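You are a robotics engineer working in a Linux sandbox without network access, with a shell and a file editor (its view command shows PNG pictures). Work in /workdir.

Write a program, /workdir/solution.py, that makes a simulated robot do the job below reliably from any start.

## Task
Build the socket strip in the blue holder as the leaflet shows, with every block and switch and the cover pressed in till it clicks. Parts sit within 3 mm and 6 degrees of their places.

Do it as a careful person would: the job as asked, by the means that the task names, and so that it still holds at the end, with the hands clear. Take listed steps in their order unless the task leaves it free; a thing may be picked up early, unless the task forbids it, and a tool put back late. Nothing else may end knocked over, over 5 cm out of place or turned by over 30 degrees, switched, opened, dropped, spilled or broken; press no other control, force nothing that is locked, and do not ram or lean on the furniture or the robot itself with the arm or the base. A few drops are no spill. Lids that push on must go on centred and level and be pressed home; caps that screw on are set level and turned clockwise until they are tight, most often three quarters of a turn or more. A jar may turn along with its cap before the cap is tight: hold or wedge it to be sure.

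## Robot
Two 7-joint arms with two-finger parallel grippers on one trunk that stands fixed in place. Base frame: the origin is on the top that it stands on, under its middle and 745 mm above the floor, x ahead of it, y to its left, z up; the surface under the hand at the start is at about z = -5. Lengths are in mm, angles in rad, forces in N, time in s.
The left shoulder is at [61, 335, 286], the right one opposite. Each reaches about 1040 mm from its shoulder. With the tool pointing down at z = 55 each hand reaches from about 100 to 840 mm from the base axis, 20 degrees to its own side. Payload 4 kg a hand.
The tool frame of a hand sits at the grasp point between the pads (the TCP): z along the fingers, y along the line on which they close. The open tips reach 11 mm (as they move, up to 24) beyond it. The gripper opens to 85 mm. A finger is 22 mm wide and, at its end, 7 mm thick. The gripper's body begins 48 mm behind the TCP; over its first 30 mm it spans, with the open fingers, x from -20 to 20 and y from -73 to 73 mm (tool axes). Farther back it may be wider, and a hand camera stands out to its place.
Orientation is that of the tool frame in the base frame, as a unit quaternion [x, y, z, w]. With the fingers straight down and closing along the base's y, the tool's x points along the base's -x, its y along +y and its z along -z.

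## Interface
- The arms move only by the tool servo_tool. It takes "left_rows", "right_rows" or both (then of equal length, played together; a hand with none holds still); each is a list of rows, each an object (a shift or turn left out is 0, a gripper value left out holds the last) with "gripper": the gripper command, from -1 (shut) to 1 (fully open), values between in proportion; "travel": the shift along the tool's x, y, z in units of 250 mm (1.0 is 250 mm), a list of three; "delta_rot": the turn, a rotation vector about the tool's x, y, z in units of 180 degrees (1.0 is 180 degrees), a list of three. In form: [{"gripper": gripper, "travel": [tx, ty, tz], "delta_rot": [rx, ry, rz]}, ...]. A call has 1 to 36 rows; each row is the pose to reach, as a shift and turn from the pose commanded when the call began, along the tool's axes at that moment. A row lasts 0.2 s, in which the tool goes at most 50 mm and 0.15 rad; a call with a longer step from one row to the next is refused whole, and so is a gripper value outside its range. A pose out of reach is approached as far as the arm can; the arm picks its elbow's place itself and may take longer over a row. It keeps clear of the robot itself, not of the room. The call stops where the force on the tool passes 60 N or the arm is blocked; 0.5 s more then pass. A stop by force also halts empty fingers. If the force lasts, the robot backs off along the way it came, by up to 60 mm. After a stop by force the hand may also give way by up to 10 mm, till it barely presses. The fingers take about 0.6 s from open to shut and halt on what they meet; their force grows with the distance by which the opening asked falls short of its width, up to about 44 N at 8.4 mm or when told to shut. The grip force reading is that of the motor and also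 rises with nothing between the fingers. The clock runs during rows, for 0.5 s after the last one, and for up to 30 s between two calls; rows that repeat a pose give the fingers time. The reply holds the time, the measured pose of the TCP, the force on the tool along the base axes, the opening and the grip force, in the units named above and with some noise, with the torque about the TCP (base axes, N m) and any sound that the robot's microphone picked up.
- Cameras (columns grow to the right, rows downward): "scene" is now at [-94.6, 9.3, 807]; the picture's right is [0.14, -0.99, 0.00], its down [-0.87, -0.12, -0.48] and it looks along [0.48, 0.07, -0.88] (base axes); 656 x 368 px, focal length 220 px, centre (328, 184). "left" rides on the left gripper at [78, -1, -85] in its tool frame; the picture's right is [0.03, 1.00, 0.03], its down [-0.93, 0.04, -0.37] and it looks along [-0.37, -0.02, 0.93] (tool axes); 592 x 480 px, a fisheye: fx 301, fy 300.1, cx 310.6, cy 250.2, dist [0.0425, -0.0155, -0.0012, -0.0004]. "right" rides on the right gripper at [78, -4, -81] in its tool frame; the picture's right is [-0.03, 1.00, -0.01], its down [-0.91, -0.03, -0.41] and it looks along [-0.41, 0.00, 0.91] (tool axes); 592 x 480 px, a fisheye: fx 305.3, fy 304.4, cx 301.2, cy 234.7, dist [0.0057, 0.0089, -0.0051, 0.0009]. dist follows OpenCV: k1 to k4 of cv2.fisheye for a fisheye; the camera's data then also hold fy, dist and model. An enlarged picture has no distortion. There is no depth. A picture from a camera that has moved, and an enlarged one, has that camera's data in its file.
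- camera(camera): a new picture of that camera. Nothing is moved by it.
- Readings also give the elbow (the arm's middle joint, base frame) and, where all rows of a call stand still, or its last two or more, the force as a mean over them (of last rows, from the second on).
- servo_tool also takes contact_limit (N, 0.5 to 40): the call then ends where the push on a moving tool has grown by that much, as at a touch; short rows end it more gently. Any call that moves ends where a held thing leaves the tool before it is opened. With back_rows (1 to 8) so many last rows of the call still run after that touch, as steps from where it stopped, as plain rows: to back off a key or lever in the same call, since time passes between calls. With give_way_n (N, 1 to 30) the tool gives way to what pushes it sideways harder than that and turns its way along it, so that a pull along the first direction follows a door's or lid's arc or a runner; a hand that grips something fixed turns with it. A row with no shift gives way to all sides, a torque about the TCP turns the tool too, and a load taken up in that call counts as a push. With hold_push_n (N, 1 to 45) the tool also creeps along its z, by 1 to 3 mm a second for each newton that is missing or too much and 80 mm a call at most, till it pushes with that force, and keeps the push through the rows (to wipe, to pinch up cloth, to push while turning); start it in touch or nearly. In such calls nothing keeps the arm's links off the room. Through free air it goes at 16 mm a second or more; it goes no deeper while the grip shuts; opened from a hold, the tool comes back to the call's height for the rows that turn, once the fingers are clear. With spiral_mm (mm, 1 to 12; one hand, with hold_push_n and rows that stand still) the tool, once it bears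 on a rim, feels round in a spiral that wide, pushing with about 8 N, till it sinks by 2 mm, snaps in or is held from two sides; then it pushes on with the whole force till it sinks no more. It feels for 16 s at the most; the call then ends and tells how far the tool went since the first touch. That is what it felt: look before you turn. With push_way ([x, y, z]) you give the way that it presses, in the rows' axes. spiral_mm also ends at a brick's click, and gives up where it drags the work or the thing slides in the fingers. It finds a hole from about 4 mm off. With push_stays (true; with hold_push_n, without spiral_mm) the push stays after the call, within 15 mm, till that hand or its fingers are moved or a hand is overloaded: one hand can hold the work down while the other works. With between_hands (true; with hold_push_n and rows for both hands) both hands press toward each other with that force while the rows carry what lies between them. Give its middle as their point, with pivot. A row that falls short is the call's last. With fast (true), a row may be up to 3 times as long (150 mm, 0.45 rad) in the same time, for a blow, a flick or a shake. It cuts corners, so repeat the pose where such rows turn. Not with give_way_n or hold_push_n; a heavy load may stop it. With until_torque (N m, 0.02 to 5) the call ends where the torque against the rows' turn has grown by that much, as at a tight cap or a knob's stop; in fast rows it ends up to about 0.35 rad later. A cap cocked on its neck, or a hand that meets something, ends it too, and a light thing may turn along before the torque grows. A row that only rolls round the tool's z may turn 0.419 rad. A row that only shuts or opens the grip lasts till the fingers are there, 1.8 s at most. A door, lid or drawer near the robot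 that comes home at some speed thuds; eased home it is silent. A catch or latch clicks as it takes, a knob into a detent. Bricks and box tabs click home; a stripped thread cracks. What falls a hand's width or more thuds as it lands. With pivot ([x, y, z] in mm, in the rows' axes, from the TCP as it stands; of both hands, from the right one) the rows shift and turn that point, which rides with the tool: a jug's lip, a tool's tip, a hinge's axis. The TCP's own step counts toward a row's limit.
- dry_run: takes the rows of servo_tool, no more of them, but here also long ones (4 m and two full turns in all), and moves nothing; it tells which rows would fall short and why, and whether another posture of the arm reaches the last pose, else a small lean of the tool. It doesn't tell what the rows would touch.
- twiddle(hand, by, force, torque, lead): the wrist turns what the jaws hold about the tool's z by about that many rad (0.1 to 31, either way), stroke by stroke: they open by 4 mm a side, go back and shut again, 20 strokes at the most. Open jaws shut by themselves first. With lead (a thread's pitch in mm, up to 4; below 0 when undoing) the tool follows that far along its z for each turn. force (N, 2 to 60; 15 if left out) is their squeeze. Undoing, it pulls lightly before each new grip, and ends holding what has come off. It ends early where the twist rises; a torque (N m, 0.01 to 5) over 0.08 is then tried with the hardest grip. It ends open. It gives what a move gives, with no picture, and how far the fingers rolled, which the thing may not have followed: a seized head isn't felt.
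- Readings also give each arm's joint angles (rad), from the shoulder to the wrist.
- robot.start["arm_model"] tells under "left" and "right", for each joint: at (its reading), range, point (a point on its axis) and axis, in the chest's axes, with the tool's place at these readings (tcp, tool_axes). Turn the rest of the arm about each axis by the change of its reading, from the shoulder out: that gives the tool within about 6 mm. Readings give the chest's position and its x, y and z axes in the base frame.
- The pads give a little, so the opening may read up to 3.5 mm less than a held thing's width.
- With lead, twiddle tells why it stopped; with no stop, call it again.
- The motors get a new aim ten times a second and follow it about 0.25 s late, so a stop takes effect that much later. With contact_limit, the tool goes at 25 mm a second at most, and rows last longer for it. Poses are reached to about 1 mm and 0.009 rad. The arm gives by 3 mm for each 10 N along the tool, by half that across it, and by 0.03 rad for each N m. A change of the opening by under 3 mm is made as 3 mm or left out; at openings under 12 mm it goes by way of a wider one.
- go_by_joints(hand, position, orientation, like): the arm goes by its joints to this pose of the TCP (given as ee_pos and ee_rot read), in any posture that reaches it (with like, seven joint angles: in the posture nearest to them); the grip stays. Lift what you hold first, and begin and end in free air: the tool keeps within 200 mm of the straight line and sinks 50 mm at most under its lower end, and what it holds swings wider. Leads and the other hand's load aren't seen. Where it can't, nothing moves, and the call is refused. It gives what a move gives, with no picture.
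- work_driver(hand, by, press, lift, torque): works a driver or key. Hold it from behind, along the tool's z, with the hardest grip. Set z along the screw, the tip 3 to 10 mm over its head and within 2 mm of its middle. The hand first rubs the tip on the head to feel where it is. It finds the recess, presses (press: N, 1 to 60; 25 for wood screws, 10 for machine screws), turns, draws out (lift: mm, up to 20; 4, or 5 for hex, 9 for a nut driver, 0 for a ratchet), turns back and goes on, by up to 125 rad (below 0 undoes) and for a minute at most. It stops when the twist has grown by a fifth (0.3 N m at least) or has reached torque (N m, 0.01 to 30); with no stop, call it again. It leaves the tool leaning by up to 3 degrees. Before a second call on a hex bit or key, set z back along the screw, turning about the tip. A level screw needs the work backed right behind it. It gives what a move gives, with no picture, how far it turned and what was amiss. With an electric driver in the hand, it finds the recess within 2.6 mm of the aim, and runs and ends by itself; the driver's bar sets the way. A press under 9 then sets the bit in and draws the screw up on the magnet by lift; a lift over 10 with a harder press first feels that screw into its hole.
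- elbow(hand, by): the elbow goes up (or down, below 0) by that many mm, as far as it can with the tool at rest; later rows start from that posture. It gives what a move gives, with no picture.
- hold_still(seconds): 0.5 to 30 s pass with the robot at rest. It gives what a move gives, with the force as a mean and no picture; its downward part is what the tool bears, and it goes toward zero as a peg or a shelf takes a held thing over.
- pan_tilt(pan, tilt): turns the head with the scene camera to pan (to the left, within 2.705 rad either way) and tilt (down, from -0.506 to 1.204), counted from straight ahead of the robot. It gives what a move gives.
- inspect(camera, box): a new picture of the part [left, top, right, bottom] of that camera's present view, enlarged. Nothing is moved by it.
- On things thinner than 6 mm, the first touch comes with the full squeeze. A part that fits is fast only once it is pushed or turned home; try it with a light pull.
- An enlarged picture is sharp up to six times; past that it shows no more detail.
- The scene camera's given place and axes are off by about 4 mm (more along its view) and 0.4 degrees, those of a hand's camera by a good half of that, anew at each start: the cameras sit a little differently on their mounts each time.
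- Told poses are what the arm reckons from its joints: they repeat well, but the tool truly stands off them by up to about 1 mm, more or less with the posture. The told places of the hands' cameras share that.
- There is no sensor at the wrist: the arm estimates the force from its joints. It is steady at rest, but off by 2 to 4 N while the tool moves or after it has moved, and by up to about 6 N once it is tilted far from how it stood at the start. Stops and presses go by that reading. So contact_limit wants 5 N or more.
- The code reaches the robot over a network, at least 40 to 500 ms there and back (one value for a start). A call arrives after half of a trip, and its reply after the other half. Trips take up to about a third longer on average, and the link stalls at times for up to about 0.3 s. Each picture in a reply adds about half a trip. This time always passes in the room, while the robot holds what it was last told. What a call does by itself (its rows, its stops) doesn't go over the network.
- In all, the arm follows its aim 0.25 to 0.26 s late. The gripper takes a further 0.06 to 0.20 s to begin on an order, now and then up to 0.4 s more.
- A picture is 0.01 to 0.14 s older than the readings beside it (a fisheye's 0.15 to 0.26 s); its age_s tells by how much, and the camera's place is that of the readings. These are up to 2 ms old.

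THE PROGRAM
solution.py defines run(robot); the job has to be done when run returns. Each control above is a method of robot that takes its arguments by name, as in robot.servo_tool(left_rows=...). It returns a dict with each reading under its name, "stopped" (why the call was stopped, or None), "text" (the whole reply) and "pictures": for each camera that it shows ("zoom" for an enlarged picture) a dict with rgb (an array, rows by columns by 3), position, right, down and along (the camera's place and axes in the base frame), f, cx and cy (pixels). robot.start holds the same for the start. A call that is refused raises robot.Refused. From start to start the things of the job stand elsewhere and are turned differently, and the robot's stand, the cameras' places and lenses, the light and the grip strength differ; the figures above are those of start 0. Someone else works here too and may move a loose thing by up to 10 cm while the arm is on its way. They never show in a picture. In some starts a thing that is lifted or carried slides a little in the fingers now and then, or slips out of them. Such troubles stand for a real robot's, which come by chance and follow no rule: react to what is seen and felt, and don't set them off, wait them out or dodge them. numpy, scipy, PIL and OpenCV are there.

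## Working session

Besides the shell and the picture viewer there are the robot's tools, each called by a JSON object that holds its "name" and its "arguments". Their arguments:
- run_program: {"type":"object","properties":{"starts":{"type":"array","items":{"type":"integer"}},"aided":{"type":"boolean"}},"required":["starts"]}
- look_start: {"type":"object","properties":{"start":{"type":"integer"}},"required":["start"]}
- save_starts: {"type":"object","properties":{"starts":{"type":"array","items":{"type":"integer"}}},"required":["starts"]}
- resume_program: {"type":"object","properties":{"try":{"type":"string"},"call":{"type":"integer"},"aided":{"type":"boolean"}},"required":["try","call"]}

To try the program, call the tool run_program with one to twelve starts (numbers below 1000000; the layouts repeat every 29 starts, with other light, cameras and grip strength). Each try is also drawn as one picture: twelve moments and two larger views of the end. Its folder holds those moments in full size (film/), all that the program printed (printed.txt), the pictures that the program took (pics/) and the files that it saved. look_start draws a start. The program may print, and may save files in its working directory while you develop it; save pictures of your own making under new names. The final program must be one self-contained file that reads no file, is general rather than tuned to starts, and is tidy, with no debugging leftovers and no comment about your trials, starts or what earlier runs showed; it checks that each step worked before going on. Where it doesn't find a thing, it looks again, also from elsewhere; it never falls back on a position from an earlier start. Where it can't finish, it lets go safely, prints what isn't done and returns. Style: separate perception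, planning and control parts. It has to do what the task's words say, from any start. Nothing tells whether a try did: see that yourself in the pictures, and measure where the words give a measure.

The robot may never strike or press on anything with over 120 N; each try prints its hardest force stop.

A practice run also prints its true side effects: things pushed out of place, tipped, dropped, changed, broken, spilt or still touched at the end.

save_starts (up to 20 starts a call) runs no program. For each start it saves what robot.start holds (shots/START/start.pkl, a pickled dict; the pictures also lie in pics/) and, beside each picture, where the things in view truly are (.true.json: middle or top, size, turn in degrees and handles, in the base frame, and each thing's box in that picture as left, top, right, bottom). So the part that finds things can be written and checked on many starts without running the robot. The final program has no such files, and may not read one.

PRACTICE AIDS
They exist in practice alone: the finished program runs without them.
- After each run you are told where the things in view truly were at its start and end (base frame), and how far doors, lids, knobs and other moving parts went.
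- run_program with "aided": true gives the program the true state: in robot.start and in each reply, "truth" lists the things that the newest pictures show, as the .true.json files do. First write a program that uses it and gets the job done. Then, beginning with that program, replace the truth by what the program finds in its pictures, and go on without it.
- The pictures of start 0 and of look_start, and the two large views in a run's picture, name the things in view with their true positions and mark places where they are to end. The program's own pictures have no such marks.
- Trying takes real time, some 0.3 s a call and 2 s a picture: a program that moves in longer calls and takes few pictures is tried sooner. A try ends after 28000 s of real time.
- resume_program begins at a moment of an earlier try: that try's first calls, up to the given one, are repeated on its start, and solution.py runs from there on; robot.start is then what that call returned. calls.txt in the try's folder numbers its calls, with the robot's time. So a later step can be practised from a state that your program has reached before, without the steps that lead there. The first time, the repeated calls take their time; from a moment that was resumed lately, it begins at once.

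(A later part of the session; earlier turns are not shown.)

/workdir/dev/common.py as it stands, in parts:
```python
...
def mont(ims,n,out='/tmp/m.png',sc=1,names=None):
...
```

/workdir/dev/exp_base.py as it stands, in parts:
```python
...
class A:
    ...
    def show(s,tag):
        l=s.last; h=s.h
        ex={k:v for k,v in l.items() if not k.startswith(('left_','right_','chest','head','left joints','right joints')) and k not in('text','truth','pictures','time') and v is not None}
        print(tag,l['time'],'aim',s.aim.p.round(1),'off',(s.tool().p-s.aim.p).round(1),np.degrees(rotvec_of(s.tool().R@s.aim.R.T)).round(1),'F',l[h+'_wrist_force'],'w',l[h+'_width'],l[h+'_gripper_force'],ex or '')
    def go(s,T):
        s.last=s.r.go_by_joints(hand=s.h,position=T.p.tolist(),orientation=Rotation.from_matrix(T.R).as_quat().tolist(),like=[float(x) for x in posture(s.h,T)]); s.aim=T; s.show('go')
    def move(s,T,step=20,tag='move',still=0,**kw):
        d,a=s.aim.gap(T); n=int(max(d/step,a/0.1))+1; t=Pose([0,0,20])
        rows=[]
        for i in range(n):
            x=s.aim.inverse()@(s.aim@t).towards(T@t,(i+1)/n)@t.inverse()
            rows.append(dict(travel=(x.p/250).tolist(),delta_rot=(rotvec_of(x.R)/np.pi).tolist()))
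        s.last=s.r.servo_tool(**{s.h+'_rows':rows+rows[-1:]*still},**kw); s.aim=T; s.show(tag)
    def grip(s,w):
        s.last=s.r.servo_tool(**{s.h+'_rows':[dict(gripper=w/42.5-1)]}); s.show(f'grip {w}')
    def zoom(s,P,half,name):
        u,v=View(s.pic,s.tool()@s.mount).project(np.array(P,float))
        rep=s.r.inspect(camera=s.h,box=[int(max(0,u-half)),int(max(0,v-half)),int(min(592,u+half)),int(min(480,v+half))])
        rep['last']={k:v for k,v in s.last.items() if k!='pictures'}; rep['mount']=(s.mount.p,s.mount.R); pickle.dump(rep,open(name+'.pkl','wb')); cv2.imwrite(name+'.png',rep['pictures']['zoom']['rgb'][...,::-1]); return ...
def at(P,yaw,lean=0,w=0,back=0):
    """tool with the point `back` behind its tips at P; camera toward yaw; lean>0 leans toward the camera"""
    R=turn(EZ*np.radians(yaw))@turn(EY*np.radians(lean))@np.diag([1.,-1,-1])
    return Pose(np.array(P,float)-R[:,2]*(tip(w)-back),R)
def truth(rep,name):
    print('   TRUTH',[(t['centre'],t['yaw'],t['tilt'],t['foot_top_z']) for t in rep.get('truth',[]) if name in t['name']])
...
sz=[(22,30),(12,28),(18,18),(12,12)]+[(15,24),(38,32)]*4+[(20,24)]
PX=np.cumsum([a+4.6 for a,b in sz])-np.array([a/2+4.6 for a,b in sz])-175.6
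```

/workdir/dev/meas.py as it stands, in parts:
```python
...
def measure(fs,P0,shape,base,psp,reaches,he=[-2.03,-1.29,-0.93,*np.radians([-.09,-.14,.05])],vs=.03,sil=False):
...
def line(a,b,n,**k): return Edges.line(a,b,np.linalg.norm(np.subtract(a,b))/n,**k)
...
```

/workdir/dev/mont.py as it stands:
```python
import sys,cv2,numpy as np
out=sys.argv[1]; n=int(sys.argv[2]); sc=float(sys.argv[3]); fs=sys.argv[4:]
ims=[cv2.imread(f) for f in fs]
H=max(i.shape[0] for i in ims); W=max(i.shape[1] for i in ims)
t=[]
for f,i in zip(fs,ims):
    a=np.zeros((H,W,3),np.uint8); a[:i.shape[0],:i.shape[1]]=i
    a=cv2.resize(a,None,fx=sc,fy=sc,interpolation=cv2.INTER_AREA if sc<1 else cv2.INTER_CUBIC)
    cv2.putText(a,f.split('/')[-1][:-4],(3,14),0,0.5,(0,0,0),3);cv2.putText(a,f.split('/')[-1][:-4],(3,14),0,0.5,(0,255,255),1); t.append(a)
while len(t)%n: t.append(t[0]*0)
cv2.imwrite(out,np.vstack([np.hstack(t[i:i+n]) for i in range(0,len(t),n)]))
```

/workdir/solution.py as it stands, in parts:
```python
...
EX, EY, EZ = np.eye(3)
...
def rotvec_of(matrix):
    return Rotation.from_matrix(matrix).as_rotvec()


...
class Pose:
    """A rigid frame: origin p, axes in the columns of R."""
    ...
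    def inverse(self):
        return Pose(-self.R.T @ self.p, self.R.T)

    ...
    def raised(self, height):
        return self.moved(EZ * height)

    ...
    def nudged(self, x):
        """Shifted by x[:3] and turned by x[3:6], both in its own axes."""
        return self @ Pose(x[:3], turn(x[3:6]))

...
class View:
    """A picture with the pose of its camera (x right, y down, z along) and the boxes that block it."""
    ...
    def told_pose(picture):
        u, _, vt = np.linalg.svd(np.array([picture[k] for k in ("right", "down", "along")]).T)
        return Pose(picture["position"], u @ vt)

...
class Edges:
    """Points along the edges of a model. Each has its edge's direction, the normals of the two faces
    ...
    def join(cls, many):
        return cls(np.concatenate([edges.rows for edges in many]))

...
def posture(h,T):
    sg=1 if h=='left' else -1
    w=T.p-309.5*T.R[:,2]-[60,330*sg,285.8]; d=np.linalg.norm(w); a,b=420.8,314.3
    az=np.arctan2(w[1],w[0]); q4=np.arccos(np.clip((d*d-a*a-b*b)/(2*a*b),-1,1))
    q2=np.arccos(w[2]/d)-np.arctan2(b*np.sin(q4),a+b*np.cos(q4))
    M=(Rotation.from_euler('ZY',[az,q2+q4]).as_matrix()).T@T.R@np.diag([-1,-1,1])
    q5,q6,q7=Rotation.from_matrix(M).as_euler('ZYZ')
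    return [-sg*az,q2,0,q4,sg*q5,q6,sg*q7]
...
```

{"name": "run_program", "arguments": {"starts": [0], "aided": true}}

```text
start 0: the program ran to its end; ended at 100 s after 69 calls; force stops 0; side effects: none; picture: runs/008_start0/film.png
truly, at the start (base frame, mm): brass contact rail middle [342.0, 380.0, 8.0], turned -92.0 degrees; brass contact rail middle [374.0, 379.0, 8.0], turned -92.0 degrees; mains connector middle [399.0, 567.0, 5.0], turned -165.0 degrees; fuse carrier middle [393.0, 150.0, 0.0], turned -99.0 degrees; overload breaker middle [470.0, 101.0, 3.0], turned -153.0 degrees; pilot lamp middle [485.0, -109.0, 0.0], turned -103.0 degrees; red rocker switch middle [334.0, 207.0, 2.0], turned -47.0 degrees; outlet block middle [68.0, 111.0, 11.0], turned -10.0 degrees; yellow rocker switch middle [379.0, -64.0, 2.0], turned -51.0 degrees; outlet block middle [148.0, -165.0, 11.0], turned -98.0 degrees; green rocker switch middle [400.0, -137.0, 2.0], turned 53.0 degrees; outlet block middle [133.0, 141.0, 11.0], turned -52.0 degrees; blue rocker switch middle [465.0, 8.0, 2.0], turned 140.0 degrees; outlet block middle [225.0, -19.0, 11.0], turned -11.0 degrees; charger block middle [222.0, 77.0, 4.0], turned 39.0 degrees; socket strip cover middle [460.0, 321.0, 10.0], turned -88.0 degrees
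truly, at the end (base frame, mm): brass contact rail middle [267.0, 383.0, 12.0], turned -93.0 degrees; brass contact rail middle [293.0, 381.0, 12.0], turned -93.0 degrees; mains connector middle [399.0, 567.0, 5.0], turned -165.0 degrees; fuse carrier middle [393.0, 150.0, 0.0], turned -99.0 degrees; overload breaker middle [470.0, 101.0, 3.0], turned -153.0 degrees; pilot lamp middle [485.0, -109.0, 0.0], turned -103.0 degrees; red rocker switch middle [334.0, 207.0, 2.0], turned -47.0 degrees; outlet block middle [68.0, 111.0, 11.0], turned -10.0 degrees; yellow rocker switch middle [379.0, -64.0, 2.0], turned -51.0 degrees; outlet block middle [148.0, -165.0, 11.0], turned -98.0 degrees; green rocker switch middle [400.0, -137.0, 2.0], turned 53.0 degrees; outlet block middle [133.0, 141.0, 11.0], turned -52.0 degrees; blue rocker switch middle [465.0, 8.0, 2.0], turned 140.0 degrees; outlet block middle [225.0, -19.0, 11.0], turned -11.0 degrees; charger block middle [222.0, 77.0, 4.0], turned 39.0 degrees; socket strip cover middle [460.0, 321.0, 10.0], turned -88.0 degrees
7.4 
in 12 67.4 aim [250.6 383.7  35.7] off [26.8 -0.8 11.5] [ 0.1  0.6 -0.1] F [-4.8, 1.0, 31.1] w 2.0 37.5 
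in 13 68.8 aim [250.6 383.7  34.7] off [27.  -0.8 12.5] [ 0.1  0.7 -0.1] F [-5.1, 0.9, 34.2] w 2.0 37.8 
grip 14 70.3 aim [250.6 383.7  34.7] off [27.2 -0.6 12.6] [ 0.   0.6 -0.1] F [-0.6, 0.9, 0.1] w 13.9 0.7 
move 71.4 aim [250.6 383.7  84.7] off [26.7 -0.7  1.7] [ 0.   0.5 -0.1] F [0.8, 0.5, 0.0] w 13.9 0.0 
   TRUTH [([267.0, 383.0, 12.0], -92.0, 90, [12.0, 13.0]), ([374.0, 379.0, 8.0], -92.0, 0, [-2.0, 17.0])]
go 76.5 aim [374.  379.   74.1] off [ 0.3  0.  -0.1] [-0.1  0.1  0.1] F [1.4, 0.9, 0.7] w 13.9 0.0 
grip 16 77.7 aim [374.  379.   74.1] off [ 0.5  0.1 -0.2] [-0.1  0.1  0.1] F [1.3, 0.9, 0.8] w 16.8 0.0 
move 79.2 aim [374.  379.   34.1] off [ 0.2  0.1 -0. ] [-0.1  0.1  0.1] F [0.6, 0.6, 0.7] w 16.8 0.1 
grip 0 80.1 aim [374.  379.   34.1] off [ 0.1  0.1 -0.2] [-0.2  0.  -0.1] F [1.1, 0.7, 0.0] w 2.0 37.4 
move 81.4 aim [374.  379.   74.1] off [ 0.1 -0.5  0.2] [-0.1  0.1 -0.1] F [-0.4, -0.4, 0.1] w 2.0 37.5 
move 83.0 aim [292.2 382.   72.7] off [ 0.2 -0.3 -0.3] [-0.2  0.   0.4] F [-0.7, 0.3, -1.1] w 2.0 37.5 
move 83.9 aim [292.2 382.   51.7] off [-0.7 -0.6  0.3] [-0.2  0.  -0.1] F [0.7, -0.8, -1.1] w 2.0 37.0 
   TRUTH [([267.0, 383.0, 12.0], -92.0, 90, [12.0, 13.0]), ([292.0, 381.0, 26.0], -93.0, 0, [16.0, 35.0])]
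in 0 86.0 aim [292.2 382.   47.7] off [ 0.1 -0.5  0.2] [-0.2  0.  -0.1] F [0.1, 0.2, -1.2] w 2.0 37.3 
in 2 87.5 aim [292.2 382.   45.7] off [ 0.  -0.5 -0.1] [-0.2  0.  -0.1] F [0.0, 0.2, -0.3] w 2.0 38.0 
in 4 89.1 aim [292.2 382.   43.7] off [ 0.2 -0.4  0.5] [-0.2  0.  -0.1] F [-0.6, 0.2, 0.5] w 2.0 37.9 
in 7 90.8 aim [292.2 382.   40.7] off [ 0.2 -0.5  0.6] [-0.2  0.  -0.1] F [0.5, 0.5, 0.5] w 2.0 37.0 
in 10 92.6 aim [292.2 382.   37.7] off [ 0.1 -0.3  0.1] [ 0.   0.  -0.1] F [0.4, 1.1, 1.8] w 2.0 37.2 
in 11 93.9 aim [292.2 382.   36.7] off [ 0.2 -0.2  1. ] [ 0.   0.  -0.1] F [1.3, 1.2, 3.1] w 2.0 37.6 
in 12 95.3 aim [292.2 382.   35.7] off [ 0.2 -0.3  1.9] [ 0.   0.  -0.1] F [-0.3, 0.5, 6.5] w 2.0 37.6 
in 13 96.6 aim [292.2 382.   34.7] off [ 0.2 -0.3  2.9] [ 0.   0.  -0.1] F [-0.4, 0.6, 7.8] w 2.0 37.2 
grip 14 98.4 aim [292.2 382.   34.7] off [ 0.2 -0.4  2.9] [-0.2  0.  -0.1] F [0.5, -0.3, 0.5] w 13.9 0.1 
move 99.6 aim [292.2 382.   84.7] off [ 0.5 -0.2  0.7] [-0.  -0.2 -0.1] F [0.0, -0.6, -1.2] w 13.9 0.0 
   TRUTH [([267.0, 383.0, 12.0], -93.0, 90, [12.0, 13.0]), ([293.0, 381.0, 12.0], -93.0, 0, [2.0, 21.0])]
```

```bash
cd /workdir; d=runs/008_start0; head -37 $d/printed.txt | cut -c1-420; python3 dev/mont.py /tmp/m.png 3 1 $d/fing85.png $d/fing40.png $d/railheld1.png
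```

```text
go 3.2 aim [ 350.  -350.   274.1] off [-0.5  0.   0.1] [-0.1 -0.2 -0.1] F [-0.1, -0.1, -2.8] w 85.2 0.0 
go 8.5 aim [300.   60.  174.1] off [-0.2  0.2 -0.2] [0.1 0.1 0.2] F [0.2, -0.1, -0.2] w 85.2 0.1 
grip 85 9.3 aim [300.   60.  174.1] off [ 0.1  0.4 -0.1] [0.  0.1 0.3] F [0.1, -0.2, -0.2] w 85.2 0.1 
grip 70 10.4 aim [300.   60.  174.1] off [ 0.1  0.4 -0.2] [ 0.   0.1 -0.2] F [0.3, 0.3, -0.4] w 70.4 0.1 
grip 55 11.4 aim [300.   60.  174.1] off [ 0.1  0.4 -0.2] [ 0.   0.1 -0.2] F [0.2, 0.2, -0.4] w 55.3 0.0 
grip 40 12.4 aim [300.   60.  174.1] off [ 0.1  0.4 -0.2] [ 0.   0.1 -0.2] F [0.3, 0.2, -0.5] w 40.5 0.0 
grip 25 13.5 aim [300.   60.  174.1] off [ 0.1  0.4 -0.2] [ 0.   0.1 -0.2] F [0.3, 0.3, -0.4] w 25.2 0.2 
grip 14 14.5 aim [300.   60.  174.1] off [ 0.1  0.4 -0.2] [ 0.   0.1 -0.2] F [0.4, 0.2, -0.4] w 14.5 0.0 
grip 0 15.6 aim [300.   60.  174.1] off [ 0.1  0.4 -0.2] [ 0.   0.1 -0.2] F [0.4, 0.3, -0.4] w 0.0 31.1 
move 17.8 aim [300.   60.   24.9] off [-0.4  0.  -0. ] [ 0.1  0.1 -0.2] F [-0.6, 0.0, 1.3] w 0.0 31.6 
touch 20.6 aim [300.   60.   13.9] off [0.2 0.2 4.5] [ 0.1  0.1 -0.2] F [-0.1, 1.2, 0.8] w 0.0 31.8 {'stopped': "stopped in row 11 (left hand): the force on the tool changed by as much as was asked; the commanded pose now lies on the row's line, as far along as the tool got", 'stopped in row 11 (left hand)': "the force on the tool changed by as much as was asked; the commanded pose now lies on the row's line, as far 
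move 21.8 aim [300.   60.   13.9] off [0.3 0.1 4.5] [ 0.   0.1 -0.2] F [-0.1, 0.9, 0.4] w 0.0 31.9 
move 22.6 aim [300.   60.   23.9] off [0.2 0.1 4.5] [ 0.   0.1 -0.2] F [0.7, 0.4, 0.5] w 0.0 31.8 
move 27.0 aim [282.9  60.   27.9] off [-0.3  0.3  0.2] [-0.1 -0.2  0.3] F [-0.4, -1.3, -1.1] w 0.0 31.5 
touch 30.0 aim [282.9  60.    6.9] off [-0.5  0.  11.9] [-0.  -0.   0.4] F [-0.2, -1.3, 1.1] w 0.0 32.4 {'stopped': "stopped in row 13 (left hand): the force on the tool changed by as much as was asked; the commanded pose now lies on the row's line, as far along as the tool got", 'stopped in row 13 (left hand)': "the force on the tool changed by as much as was asked; the commanded pose now lies on the row's line, as 
move 30.8 aim [282.9  60.   16.9] off [-0.3  0.6 11.9] [-0.1 -0.   0.3] F [-0.2, -1.2, -2.0] w 0.0 31.6 
move 34.2 aim [313.8  60.   30.6] off [-0.3 -0.7  0.1] [ 0.3  0.2 -0.1] F [-0.2, 1.0, 0.7] w 0.0 31.8 
touch 37.7 aim [313.8  60.    9.6] off [ 0.7 -1.2 11.1] [0.3 0.2 0.1] F [-0.5, 1.8, 1.9] w 0.0 32.4 {'stopped': "stopped in row 15 (left hand): the force on the tool changed by as much as was asked; the commanded pose now lies on the row's line, as far along as the tool got", 'stopped in row 15 (left hand)': "the force on the tool changed by as much as was asked; the commanded pose now lies on the row's line, as far 
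move 38.5 aim [313.8  60.   19.6] off [ 0.2 -0.6 10.5] [0.3 0.  0.1] F [1.3, 1.7, -0.4] w 0.0 31.2 
move 39.8 aim [314.   59.4  90.1] off [ 0.  -0.3  0.6] [-0.   0.  -0.1] F [1.7, 1.4, -0.5] w 0.0 31.5 
go 45.5 aim [342.  380.   74.1] off [ 0.4  0.1 -0.4] [0.1 0.2 0.2] F [0.0, 0.7, 0.6] w 0.0 32.5 
grip 16 46.5 aim [342.  380.   74.1] off [ 0.4  0.  -0.5] [0.1 0.2 0.2] F [0.0, 0.6, 0.7] w 16.0 0.0 
move 47.9 aim [342.  380.   34.1] off [-0.3 -0.1 -0.1] [0.1 0.2 0.2] F [0.5, 0.3, 1.2] w 16.0 0.1 
grip 0 48.9 aim [342.  380.   34.1] off [ 0.2 -0.1  0.1] [ 0.1  0.1 -0.1] F [1.3, 0.3, 0.5] w 2.0 37.3 
move 50.2 aim [342.  380.   74.1] off [ 0.4 -0.2  0.1] [0.1 0.1 0.1] F [0.6, 0.1, -1.5] w 2.0 37.8 
move 51.8 aim [250.6 383.7  72.7] off [23.9 -1.2  0.5] [0.1 0.1 0.4] F [1.3, 1.0, -0.7] w 2.0 37.8 {'left hand out of reach, approached as far as the arm can': 'row 4 (row 4: joint 4 at its end (1 is at the shoulder); short by 6.0 mm and 0.0 rad)'}
move 55.9 aim [250.6 383.7  51.7] off [24.6 -1.   0.4] [ 0.   0.  -0.1] F [0.6, -0.3, -0.4] w 2.0 37.3 
   TRUTH [([275.0, 382.0, 26.0], -92.0, 0, [16.0, 35.0]), ([374.0, 379.0, 8.0], -92.0, 0, [-2.0, 17.0])]
in 0 58.1 aim [250.6 383.7  47.7] off [25.2 -0.9  1.2] [ 0.   0.  -0.1] F [0.7, 0.0, -0.4] w 2.0 37.0 
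in 2 59.7 aim [250.6 383.7  45.7] off [25.2 -0.6  1.8] [ 0.   0.  -0.1] F [0.6, 0.6, 1.1] w 2.0 37.6 
in 4 61.2 aim [250.6 383.7  43.7] off [25.9 -0.4  3.7] [ 0.   0.  -0.1] F [-0.5, 0.1, 7.2] w 2.0 37.0 
in 7 63.0 aim [250.6 383.7  40.7] off [26.4 -0.4  6.7] [ 0.   0.6 -0.1] F [-2.6, 0.3, 15.9] w 2.0 37.7 
in 10 64.7 aim [250.6 383.7  37.7] off [26.5 -0.8  9.5] [ 0.   0.6 -0.1] F [-4.1, 0.4, 24.8] w 2.0 37.6 
in 11 66.1 aim [250.6 383.7  36.7] off [26.6 -0.8 10.5] [ 0.   0.6 -0.1] F [-4.4, 0.8, 28.2] w 2.0 37.4 
in 12 67.4 aim [250.6 383.7  35.7] off [26.8 -0.8 11.5] [ 0.1  0.6 -0.1] F [-4.8, 1.0, 31.1] w 2.0 37.5 
in 13 68.8 aim [250.6 383.7  34.7] off [27.  -0.8 12.5] [ 0.1  0.7 -0.1] F [-5.1, 0.9, 34.2] w 2.0 37.8 
grip 14 70.3 aim [250.6 383.7  34.7] off [27.2 -0.6 12.6] [ 0.   0.6 -0.1] F [-0.6, 0.9, 0.1] w 13.9 0.7 
```

View /tmp/m.png

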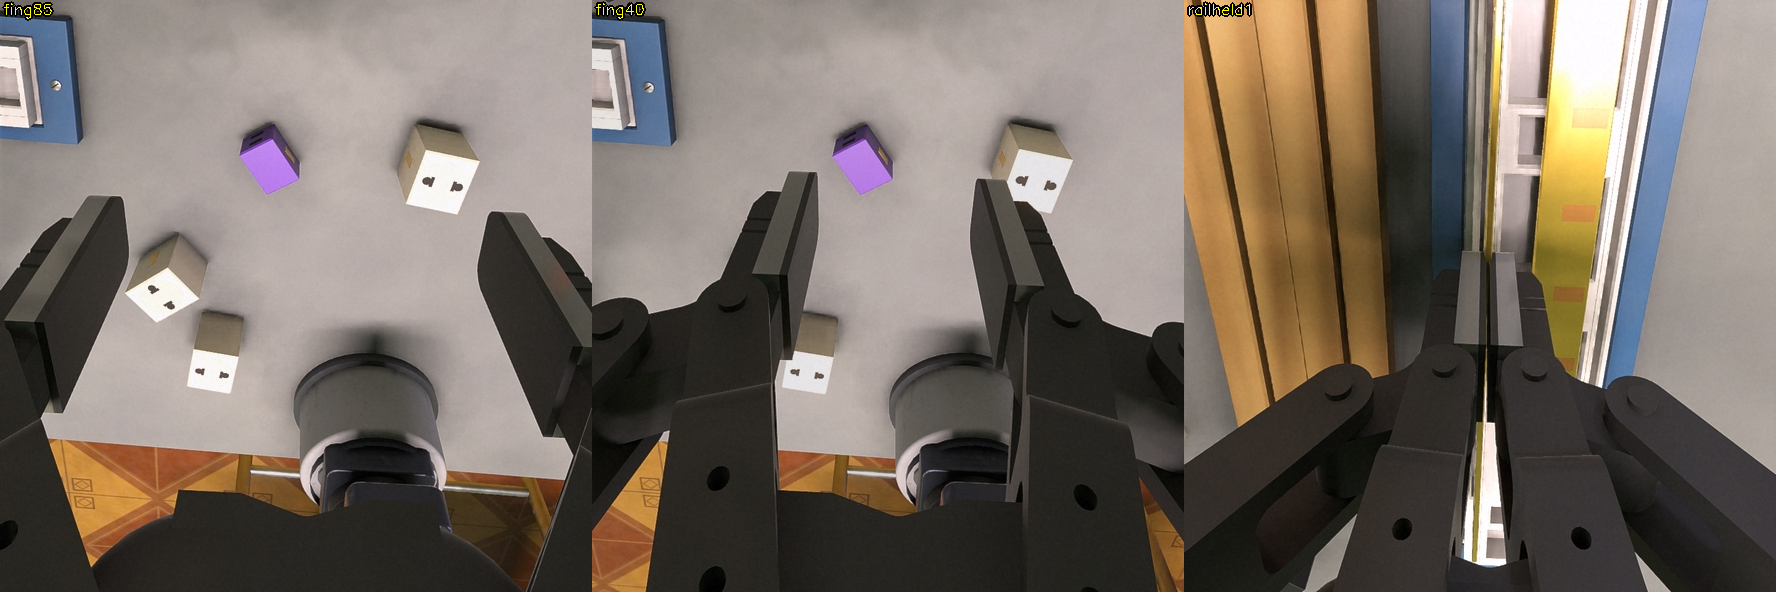

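```bash
cd /workdir; cat > dev/meas_fing.py <<'E'
__name__='x'; exec(open('/workdir/dev/meas.py').read())
he=Pose().nudged([-2.03,-1.29,-0.93,*np.radians([-.09,-.14,.05])]).nudged([.04,.31,.12,*np.radians([.08,-.02,-.01])])
def fing(g):
    E=[]; t=g['tip']; 
    for sg in(1,-1):
        y=sg*g['w']/2+g['y']; yo=y+sg*g['th']; f=dict(faces=(-EZ,-EZ))
        E+=[line((g['x1'],y,t-35),(g['x1'],y,t-6),20,bright=EY*sg,**f),line((g['x1'],yo,t-35),(g['x1'],yo,t-6),20,**f),line((g['x1'],y+sg,t-g['len']),(g['x1'],yo-sg,t-g['len']),8,bright=EZ,**f),
            line((-7,y,t),(7,y,t),14,bright=EZ,**f),line((g['x0'],y,t-34),(g['x0'],y,t-6),20,bright=-EX,**f),line((g['x1']-.16*g['r'],y+sg,t-.46*g['r']),(g['x1']-.16*g['r'],yo-sg,t-.46*g['r']),8,bright=EZ,**f)]
    return Edges.join(E)
ims=[]
for w in (85,70,55,40,25,14):
    rep=pickle.load(open(f'runs/008_start0/fing{w}.pkl','rb')); tool=View.told_pose(rep['pictures']['zoom'])@Pose(*rep['mount']).inverse()
    W=rep['last']['left_width']; print(W,end=' ')
    im,_=measure([f'runs/008_start0/fing{w}.pkl'],dict(w=(W,1),y=(0,.5),tip=(-32.8+np.sqrt(57.15**2-(w/2-5)**2),1),th=(6.5,.5),len=(37.5,.02),x1=(11,.2),x0=(-11,.2),r=(4,1)),fing,tool,[0]*6,[1.5,1,.6,.4,.3],he=[*he.p,*rotvec_of(he.R)],vs=0); ims+=im
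mont([i[130:450] for i in ims[::3]],2,sc=1.5)
E
python3 dev/meas_fing.py
cat src/00* src/10* src/30* dev/exp_base.py | sed "s/and v is not None}/and v is not None and k!='stopped'}; ex={k:str(v)[:90] for k,v in ex.items()}/" > solution.py; cat >> solution.py <<'E'
def stand(a,name,c,yaw,size):
    th,w=np.array(size)*S; H=34*S
    c=np.array([*c,Z0+3])
    a.go(at(c+[0,0,50],yaw,0,w)); a.grip(w+14); a.move(at(c,yaw,0,w),10); a.grip(0); a.move(a.aim.raised(60))
    P=np.array([300,60,Z0+3.]); a.go(at(P+[0,0,60],0,0,w)); a.move(at(P+[0,0,.3],0,0,w),10); a.grip(w+12)
    # camera side = foot end; top end toward -x
    a.move(a.aim.raised(8)); Q=P+[-H/2+12,0,6]; a.move(at(Q,0,-50,w),10); a.grip(0)
    part=Pose([300,60,Z0+th/2],np.array([EZ,EY,-EX]).T); g=part.inverse()@a.aim
    a.move(a.aim.raised(30)); truth(a.zoom(a.aim([0,0,25]),80,name+'held'),name)
    up=Pose([300,60,Z0+H/2],np.eye(3)); a.move((up@g).raised(15)); truth(a.zoom(a.aim([0,0,25]),80,name+'up'),name)
    a.move((up@g).raised(.2),3); a.grip(w+12); a.move(at([300,60,Z0+H-8],0,0,w)); truth(a.zoom(a.aim([0,0,25]),80,name+'stood'),name); a.grip(0); a.move(a.aim.raised(60))
def insert(a,name,i,deep):
    w=sz[i][1]*S
    T=at(BASE([PX[i]*S,0,34*S-8]),BY+(180 if i<3 else 0),0,w); a.go(T.raised(50)); a.move(T.raised(4)); truth(a.zoom(a.aim([0,0,40]),100,name+'hover'),name)
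    for d in deep: a.move(T.raised(-d),1,f'in {d}',still=2)
    a.grip(w+8); a.move(a.aim.raised(40)); truth(a.zoom(a.aim([0,0,40]),100,name+'done'),name)
    return T
def run(robot):
    R=A(robot,'right'); a=A(robot,'left')
    R.go(at([350,-350,250],90))
    P=[374,379]
    a.go(at([*P,50],-92)); a.grip(16)
    a.move(at([*P,17-6],-92),10); a.grip(0); a.move(a.aim.raised(40),10)
    T=at(BASE([0,22.2*S,(20*S-6)]),BY); a.move(T.raised(25)); a.move(T.raised(4))
    for d in(10,14,18,22,25): a.move(T.raised(-d),1,f'in {d}',still=2)
    a.move(T.raised(-11));a.grip(14); a.move(a.aim.raised(70)); truth(a.zoom(T([0,0,30]),150,f'raildone'),'rail')
    stand(a,'charger',[222,76.4],32.1-180,(20,24)); insert(a,'charger',12,[2,6,9,10,11,12,14,16,18,20,22,24,26])
    stand(a,'fuse',[392.7,149.3],88.2-180,(12,28)); T=insert(a,'fuse',1,[4])
    a.grip(0); T=at(BASE([PX[1]*S,0,22*S]),BY+180); a.move(T.raised(14))
    for d in(-4,-2,0,2,4,6,8,10,12,14): a.move(T.raised(-d),1,f'press {d}',still=2)
    a.move(a.aim.raised(40)); truth(a.zoom(a.aim([0,0,40]),100,'fusedone2'),'fuse')
E
```

```text
85.2 0.76 {'w': 85.43, 'y': -0.29, 'tip': 10.9, 'th': 6.57, 'len': 37.5, 'x1': 10.99, 'x0': -10.99, 'r': 5.14} [300.4   60.03 174.09] [ 0. -0. -0.]
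70.4 0.77 {'w': 70.46, 'y': -0.29, 'tip': 16.24, 'th': 6.55, 'len': 37.5, 'x1': 11.0, 'x0': -11.01, 'r': 5.21} [300.1   60.01 173.88] [ 0. -0. -0.]
55.3 0.77 {'w': 55.44, 'y': -0.29, 'tip': 19.99, 'th': 6.56, 'len': 37.5, 'x1': 11.0, 'x0': -11.02, 'r': 5.25} [300.1   60.12 173.89] [ 0. -0. -0.]
40.5 0.77 {'w': 40.44, 'y': -0.28, 'tip': 22.48, 'th': 6.56, 'len': 37.5, 'x1': 11.01, 'x0': -11.04, 'r': 5.29} [300.1   60.11 173.89] [ 0. -0. -0.]
25.2 0.75 {'w': 25.44, 'y': -0.28, 'tip': 23.92, 'th': 6.58, 'len': 37.5, 'x1': 10.99, 'x0': -11.02, 'r': 5.26} [300.1   60.11 173.88] [ 0. -0. -0.]
14.5 0.73 {'w': 14.44, 'y': -0.28, 'tip': 24.34, 'th': 6.58, 'len': 37.5, 'x1': 10.98, 'x0': -11.02, 'r': 5.27} [300.1   60.11 173.88] [ 0. -0. -0.]
```

{"name": "run_program", "arguments": {"starts": [0], "aided": true}}

```text
start 0: the program crashed; ended at 77 s after 41 calls; force stops 0; side effects: ps charger12 is still touched; picture: runs/009_start0/film.png
truly, at the start (base frame, mm): brass contact rail middle [342.0, 380.0, 8.0], turned -92.0 degrees; brass contact rail middle [374.0, 379.0, 8.0], turned -92.0 degrees; mains connector middle [399.0, 567.0, 5.0], turned -165.0 degrees; fuse carrier middle [393.0, 150.0, 0.0], turned -99.0 degrees; overload breaker middle [470.0, 101.0, 3.0], turned -153.0 degrees; pilot lamp middle [485.0, -109.0, 0.0], turned -103.0 degrees; red rocker switch middle [334.0, 207.0, 2.0], turned -47.0 degrees; outlet block middle [68.0, 111.0, 11.0], turned -10.0 degrees; yellow rocker switch middle [379.0, -64.0, 2.0], turned -51.0 degrees; outlet block middle [148.0, -165.0, 11.0], turned -98.0 degrees; green rocker switch middle [400.0, -137.0, 2.0], turned 53.0 degrees; outlet block middle [133.0, 141.0, 11.0], turned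 -52.0 degrees; blue rocker switch middle [465.0, 8.0, 2.0], turned 140.0 degrees; outlet block middle [225.0, -19.0, 11.0], turned -11.0 degrees; charger block middle [222.0, 77.0, 4.0], turned 39.0 degrees; socket strip cover middle [460.0, 321.0, 10.0], turned -88.0 degrees
truly, at the end (base frame, mm): brass contact rail middle [342.0, 380.0, 8.0], turned -92.0 degrees; brass contact rail middle [292.0, 381.0, 12.0], turned -92.0 degrees; mains connector middle [399.0, 567.0, 5.0], turned -165.0 degrees; fuse carrier middle [393.0, 150.0, 0.0], turned -99.0 degrees; overload breaker middle [470.0, 101.0, 3.0], turned -153.0 degrees; pilot lamp middle [485.0, -109.0, 0.0], turned -103.0 degrees; red rocker switch middle [334.0, 207.0, 2.0], turned -47.0 degrees; outlet block middle [68.0, 111.0, 11.0], turned -10.0 degrees; yellow rocker switch middle [379.0, -64.0, 2.0], turned -51.0 degrees; outlet block middle [148.0, -165.0, 11.0], turned -98.0 degrees; green rocker switch middle [400.0, -137.0, 2.0], turned 53.0 degrees; outlet block middle [133.0, 141.0, 11.0], turned -52.0 degrees; blue rocker switch middle [465.0, 8.0, 2.0], turned 140.0 degrees; outlet block middle [225.0, -19.0, 11.0], turned -11.0 degrees; charger block middle [299.0, 61.0, 71.0], turned 0.0 degrees; socket strip cover middle [460.0, 321.0, 10.0], turned -88.0 degrees
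7.7  60.   19.2] off [-0.5  0.2  0.2] [-0.1 -0.1 -0. ] F [0.0, -0.6, -0.7] w 34.3 0.1 
grip 0 64.9 aim [277.7  60.   19.2] off [-0.5  0.2  0.2] [-0.1 -0.2 -0.2] F [-0.4, -0.9, -0.2] w 22.4 43.7 
move 65.8 aim [277.7  60.   49.2] off [-0.1  0.8 -0. ] [-0.1 -0.1 -0. ] F [-1.2, -1.6, -1.5] w 22.4 43.8 
   TRUTH [([300.0, 61.0, 34.0], 36.0, 90, [25.0, 44.0])]
move 70.2 aim [315.1  60.   48.1] off [0.3 0.3 0.5] [-0.1  0.2  0. ] F [-0.4, 1.0, 0.0] w 22.4 44.0 
   TRUTH [([300.0, 60.0, 26.0], 0.0, 1, [10.0, 42.0])]
move 71.8 aim [315.1  60.   33.3] off [ 0.2 -0.4  0. ] [0.  0.1 0. ] F [-0.1, 1.3, 0.9] w 22.4 43.5 
grip 34.512 72.8 aim [315.1  60.   33.3] off [ 0.2 -0.4  0. ] [0.  0.1 0. ] F [0.1, 1.3, 0.6] w 34.3 0.1 
move 74.8 aim [300.   60.   42.7] off [ 0.4 -0.2 -0.6] [-0.1 -0.1  0. ] F [1.3, -0.1, 0.9] w 34.3 0.1 
   TRUTH [([300.0, 60.0, 11.0], 0.0, 0, [-5.0, 27.0])]
grip 0 76.0 aim [300.   60.   42.7] off [ 0.3 -0.1 -0.5] [-0.1 -0.1  0. ] F [1.3, -0.1, 1.1] w 22.4 43.8 
move 77.3 aim [300.   60.  102.7] off [-0.2  0.7  0.5] [ 0.  -0.1  0. ] F [0.8, 0.2, 0.4] w 22.4 43.8 
Traceback (most recent call last):
  File "solution.py", line 366, in run
    stand(a,'charger',[222,76.4],32.1-180,(20,24)); insert(a,'charger',12,[2,6,9,10,11,12,14,16,18,20,22,24,26])
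                                                    ~~~~~~^^^^^^^^^^^^^^^^^^^^^^^^^^^^^^^^^^^^^^^^^^^^^^^^^^^^^^
  File "solution.py", line 353, in insert
    T=at(BASE([PX[i]*S,0,34*S-8]),BY+(180 if i<3 else 0),0,w); a.go(T.raised(50)); a.move(T.raised(4)); truth(a.zoom(a.aim([0,0,40]),100,name+'hover'),name)
                                                               ~~~~^^^^^^^^^^^^^^
  File "solution.py", line 317, in go
    s.last=s.r.go_by_joints(hand=s.h,position=T.p.tolist(),orientation=Rotation.from_matrix(T.R).as_quat().tolist(),like=[float(x) for x in posture(s.h,T)]); s.aim=T; s.show('go')
           ~~~~~~~~~~~~~~~~^^^^^^^^^^^^^^^^^^^^^^^^^^^^^^^^^^^^^^^^^^^^^^^^^^^^^^^^^^^^^^^^^^^^^^^^^^^^^^^^^^^^^^^^^^^^^^^^^^^^^^^^^^^^^^^^^^^^^^^^^^^^^^^^^
Refused: it found no way there; nothing moved
```

```bash
cd /workdir; grep -E "^in|TRUTH" runs/009_start0/printed.txt | head -6 | cut -c1-200; tail -3 runs/009_start0/calls.txt; python3 - <<'E'
s=open('solution.py').read()
i=s.index("    R.go(at([350"); j=s.index("insert(a,'charger'")
s=s[:i]+"    "+s[j:]
s=s.replace("a.go(T.raised(50))","a.move(T.raised(50))")
s+='''
    for x in (330,310,300,290,280,270):
        T=at([x,330,60],0); print(np.round(posture('left',T),2))
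        try: a.go(T)
        except robot.Refused as e: print(e)
'''
open('solution.py','w').write(s)
E
```

```text
in 10 27.7 aim [292.2 382.   38.7] off [ 0.2 -0.3 -0. ] [ 0.1  0.1 -0.1] F [0.8, 0.9, -0.2] w 2.0 37.5 
in 14 29.6 aim [292.2 382.   34.7] off [ 0.4 -0.4  3.8] [ 0.2 -0.  -0.1] F [-0.3, 0.6, 13.7] w 2.0 37.1 
in 18 31.6 aim [292.2 382.   30.7] off [ 0.5 -0.4  7.7] [ 0.2 -0.  -0.1] F [-1.1, 0.6, 20.9] w 2.0 37.4 
in 22 33.5 aim [292.2 382.   26.7] off [ 0.5 -0.4 11.7] [ 0.1 -0.1 -0.1] F [-2.3, 0.7, 33.2] w 2.0 37.6 
in 25 35.3 aim [292.2 382.   23.7] off [ 0.6 -0.2 12.5] [ 0.1 -0.1 -0.1] F [-3.6, 0.1, 36.7] w 2.0 37.7 
   TRUTH [([342.0, 380.0, 8.0], -92.0, 0, [-2.0, 17.0]), ([292.0, 381.0, 12.0], -92.0, 0, [2.0, 21.0])]
38 74.8 s inspect
39 76.0 s servo_tool
40 77.3 s servo_tool
```

{"name": "resume_program", "arguments": {"try": "009_start0", "call": 40, "aided": true}}

```text
start 0: the program ran to its end; ended at 194 s after 69 calls; force stops 0; side effects: none; picture: runs/010_start0/film.png
truly, at the start (base frame, mm): brass contact rail middle [342.0, 380.0, 8.0], turned -92.0 degrees; brass contact rail middle [374.0, 379.0, 8.0], turned -92.0 degrees; mains connector middle [399.0, 567.0, 5.0], turned -165.0 degrees; fuse carrier middle [393.0, 150.0, 0.0], turned -99.0 degrees; overload breaker middle [470.0, 101.0, 3.0], turned -153.0 degrees; pilot lamp middle [485.0, -109.0, 0.0], turned -103.0 degrees; red rocker switch middle [334.0, 207.0, 2.0], turned -47.0 degrees; outlet block middle [68.0, 111.0, 11.0], turned -10.0 degrees; yellow rocker switch middle [379.0, -64.0, 2.0], turned -51.0 degrees; outlet block middle [148.0, -165.0, 11.0], turned -98.0 degrees; green rocker switch middle [400.0, -137.0, 2.0], turned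 53.0 degrees; outlet block middle [133.0, 141.0, 11.0], turned -52.0 degrees; blue rocker switch middle [465.0, 8.0, 2.0], turned 140.0 degrees; outlet block middle [225.0, -19.0, 11.0], turned -11.0 degrees; charger block middle [222.0, 77.0, 4.0], turned 39.0 degrees; socket strip cover middle [460.0, 321.0, 10.0], turned -88.0 degrees
truly, at the end (base frame, mm): brass contact rail middle [342.0, 380.0, 8.0], turned -92.0 degrees; brass contact rail middle [293.0, 381.0, 12.0], turned -92.0 degrees; mains connector middle [399.0, 567.0, 5.0], turned -165.0 degrees; fuse carrier middle [277.0, 516.0, 18.0], turned 87.0 degrees; overload breaker middle [470.0, 101.0, 3.0], turned -153.0 degrees; pilot lamp middle [485.0, -109.0, 0.0], turned -103.0 degrees; red rocker switch middle [334.0, 207.0, 2.0], turned -47.0 degrees; outlet block middle [68.0, 111.0, 11.0], turned -10.0 degrees; yellow rocker switch middle [379.0, -64.0, 2.0], turned -51.0 degrees; outlet block middle [148.0, -165.0, 11.0], turned -98.0 degrees; green rocker switch middle [400.0, -137.0, 2.0], turned 53.0 degrees; outlet block middle [133.0, 141.0, 11.0], turned -52.0 degrees; blue rocker switch middle [465.0, 8.0, 2.0], turned 140.0 degrees; outlet block middle [225.0, -19.0, 11.0], turned -11.0 degrees; charger block middle [266.0, 227.0, 18.0], turned -92.0 degrees; socket strip cover middle [460.0, 321.0, 10.0], turned -88.0 degrees
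 F [1.7, 0.1, 0.2] w 35.2 0.1 
move 158.3 aim [276.9 516.8  95.5] off [-0.1 -0.2  0.2] [ 0.2 -0.  -0.1] F [-0.5, -0.9, 0.2] w 35.2 0.0 
   TRUTH [([277.0, 516.0, 25.0], 87.0, 1, [9.0, 41.0])]
grip 0 159.6 aim [276.9 516.8  95.5] off [-0.  -0.   0.3] [ 0.1 -0.1 -0.1] F [-0.6, -0.1, -0.3] w 0.0 34.5 
move 160.5 aim [276.9 516.8  70.6] off [0.2 0.3 0.1] [ 0.1 -0.1 -0.1] F [0.0, 0.1, 1.6] w 0.0 34.4 
press -4 163.5 aim [276.9 516.8  60.6] off [0.6 0.3 3.1] [ 0.2 -0.1 -0.1] F [-0.1, 0.8, 8.9] w 0.0 33.9 
press -2 165.0 aim [276.9 516.8  58.6] off [0.5 0.7 4.2] [ 0.2 -0.1 -0.1] F [-0.3, -0.5, 13.9] w 0.0 33.5 
press 0 166.6 aim [276.9 516.8  56.6] off [0.5 0.7 5.7] [ 0.3 -0.2 -0.1] F [-0.7, -0.8, 17.7] w 0.0 33.8 
press 2 168.1 aim [276.9 516.8  54.6] off [0.7 0.8 7.5] [ 0.3 -0.2 -0.1] F [-0.6, -0.8, 20.4] w 0.0 34.1 
press 4 169.7 aim [276.9 516.8  52.6] off [0.5 0.5 5.5] [ 0.4 -0.1 -0.1] F [-0.4, -0.6, 16.5] w 0.0 33.7 {'heard': 'snap'}
press 6 171.2 aim [276.9 516.8  50.6] off [0.3 0.6 7. ] [ 0.4 -0.3 -0.1] F [-0.9, 0.0, 20.3] w 0.0 33.7 
press 8 172.8 aim [276.9 516.8  48.6] off [0.5 0.7 9. ] [ 0.5 -0.2 -0.1] F [-1.6, -0.3, 26.0] w 0.0 34.0 
press 10 174.4 aim [276.9 516.8  46.6] off [ 0.5  0.7 10.9] [ 0.5 -0.2 -0.1] F [-2.4, -0.8, 31.6] w 0.0 34.1 
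press 12 176.0 aim [276.9 516.8  44.6] off [ 0.5  0.7 12.9] [ 0.5 -0.2 -0.1] F [-3.0, -1.4, 37.4] w 0.0 33.7 
press 14 177.5 aim [276.9 516.8  42.6] off [ 0.6  0.7 14.8] [ 0.6 -0.3 -0.1] F [-3.7, -1.9, 43.2] w 0.0 34.2 
move 178.4 aim [276.9 516.8  82.6] off [-0.4 -0.6  0.1] [ 0.2 -0.  -0.1] F [-0.5, 0.1, 0.2] w 0.0 34.5 
   TRUTH [([277.0, 516.0, 18.0], 87.0, 0, [2.0, 34.0])]
[-0.    0.35  0.    2.38  0.    0.41  0.  ]
go 187.2 aim [330.  330.   84.1] off [-0.5 -0.4 -0.3] [0.  0.2 0.2] F [0.4, 0.4, 0.8] w 0.0 33.9 
[-0.    0.32  0.    2.44  0.    0.38  0.  ]
go 188.1 aim [310.  330.   84.1] off [ 0.  -0.3  0.2] [0.  0.1 0.2] F [1.0, 0.0, 0.3] w 0.0 34.4 
[-0.    0.31  0.    2.47  0.    0.37  0.  ]
go 188.9 aim [300.  330.   84.1] off [ 0.3 -0.4  0.1] [0.  0.1 0.2] F [1.4, -1.1, 0.3] w 0.0 34.6 
[-0.    0.29  0.    2.5   0.    0.35  0.  ]
go 189.7 aim [290.  330.   84.1] off [ 0.2 -0.3 -0.2] [0.  0.1 0.3] F [0.9, 0.9, 0.6] w 0.0 34.5 
[-0.    0.28  0.    2.53  0.    0.34  0.  ]
go 190.5 aim [280.  330.   84.1] off [ 0.4 -0.3 -0.4] [0.  0.1 0.2] F [1.0, 1.2, 0.2] w 0.0 34.2 
[-0.    0.27  0.    2.55  0.    0.32  0.  ]
go 193.9 aim [270.  330.   84.1] off [0.5 0.3 0.4] [0.2 0.  0. ] F [-0.9, 0.3, -0.5] w 0.0 34.6
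```

```bash
cd /workdir; d=runs/010_start0; head -20 $d/printed.txt | cut -c1-200; python3 dev/mont.py /tmp/m.png 5 0.65 $d/fuseheld.png $d/fuseup.png $d/fusestood.png $d/fusehover.png $d/chargerhover.png
```

```text
move 81.5 aim [264.9 227.6 109.7] off [ 0.3  0.1 -0.7] [-0.1  0.1  0.3] F [0.9, -0.5, 0.9] w 22.4 43.7 
move 82.6 aim [264.9 227.6  63.7] off [-0.2 -0.7 -0.6] [-0.1  0.1  0.3] F [-0.3, 0.1, 0.5] w 22.4 43.7 
   TRUTH [([264.0, 228.0, 31.0], -92.0, 0, [15.0, 47.0])]
in 2 85.1 aim [264.9 227.6  57.7] off [ 0.4 -0.7  0.6] [-0.1  0.2  0.3] F [-0.3, -0.6, 3.1] w 22.4 43.6 
in 6 87.0 aim [264.9 227.6  53.7] off [ 0.4 -0.8  2.4] [0.1 0.1 0.3] F [-1.1, 1.6, 9.6] w 22.4 44.2 
in 9 88.8 aim [264.9 227.6  50.7] off [ 0.4 -0.9  3.9] [0.1 0.1 0.3] F [-1.9, 2.1, 15.7] w 22.4 44.3 
in 10 90.1 aim [264.9 227.6  49.7] off [ 0.4 -0.9  4.9] [0.1 0.1 0.3] F [-2.0, 2.2, 17.3] w 22.4 43.7 
in 11 91.5 aim [264.9 227.6  48.7] off [ 0.4 -1.   5.4] [0.1 0.1 0.3] F [-1.6, 2.2, 19.2] w 22.4 44.0 
in 12 92.8 aim [264.9 227.6  47.7] off [ 0.3 -1.   5.8] [0.1 0.1 0.3] F [-1.4, 2.6, 22.3] w 22.4 43.7 
in 14 94.4 aim [264.9 227.6  45.7] off [ 0.3 -1.   4.9] [0.  0.2 0.3] F [0.1, 1.9, 16.7] w 22.4 43.8 {'heard': 'snap'}
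in 16 95.9 aim [264.9 227.6  43.7] off [ 0.4 -0.9  6.3] [-0.1  0.1  0.3] F [-0.1, 2.3, 20.5] w 22.4 44.1 
in 18 97.5 aim [264.9 227.6  41.7] off [ 0.5 -0.9  8.2] [-0.1  0.1  0.3] F [-0.2, 1.4, 26.6] w 22.4 43.8 
in 20 99.1 aim [264.9 227.6  39.7] off [ 0.6 -1.  10.2] [-0.1  0.1  0.3] F [-0.6, 2.1, 32.8] w 22.4 43.7 
in 22 100.6 aim [264.9 227.6  37.7] off [ 0.7 -1.2 12.1] [-0.2  0.   0.3] F [-0.7, 2.8, 39.1] w 22.4 44.1 
in 24 102.2 aim [264.9 227.6  35.7] off [ 0.8 -1.4 14. ] [-0.  -0.2  0.3] F [-2.0, 2.9, 45.2] w 22.4 43.9 
in 26 103.7 aim [264.9 227.6  33.7] off [ 0.6 -1.9 14.5] [-0.  -0.2  0.3] F [-3.0, 3.0, 45.7] w 22.4 44.0 
grip 30.512 105.6 aim [264.9 227.6  33.7] off [ 0.5 -1.9 14.7] [-0.1 -0.1  0.3] F [0.7, -0.4, 0.3] w 31.3 0.1 
move 106.7 aim [264.9 227.6  73.7] off [-0.3 -0.2 -0.5] [-0.1 -0.2  0.4] F [-0.9, 0.4, -0.3] w 31.3 0.0 
   TRUTH [([266.0, 227.0, 18.0], -92.0, 0, [2.0, 34.0])]
go 113.1 aim [392.7 149.3  71.6] off [ 0.6 -0.3  0.1] [ 0.1 -0.1 -0.1] F [-0.1, -0.8, 0.5] w 31.3 0.0 
```

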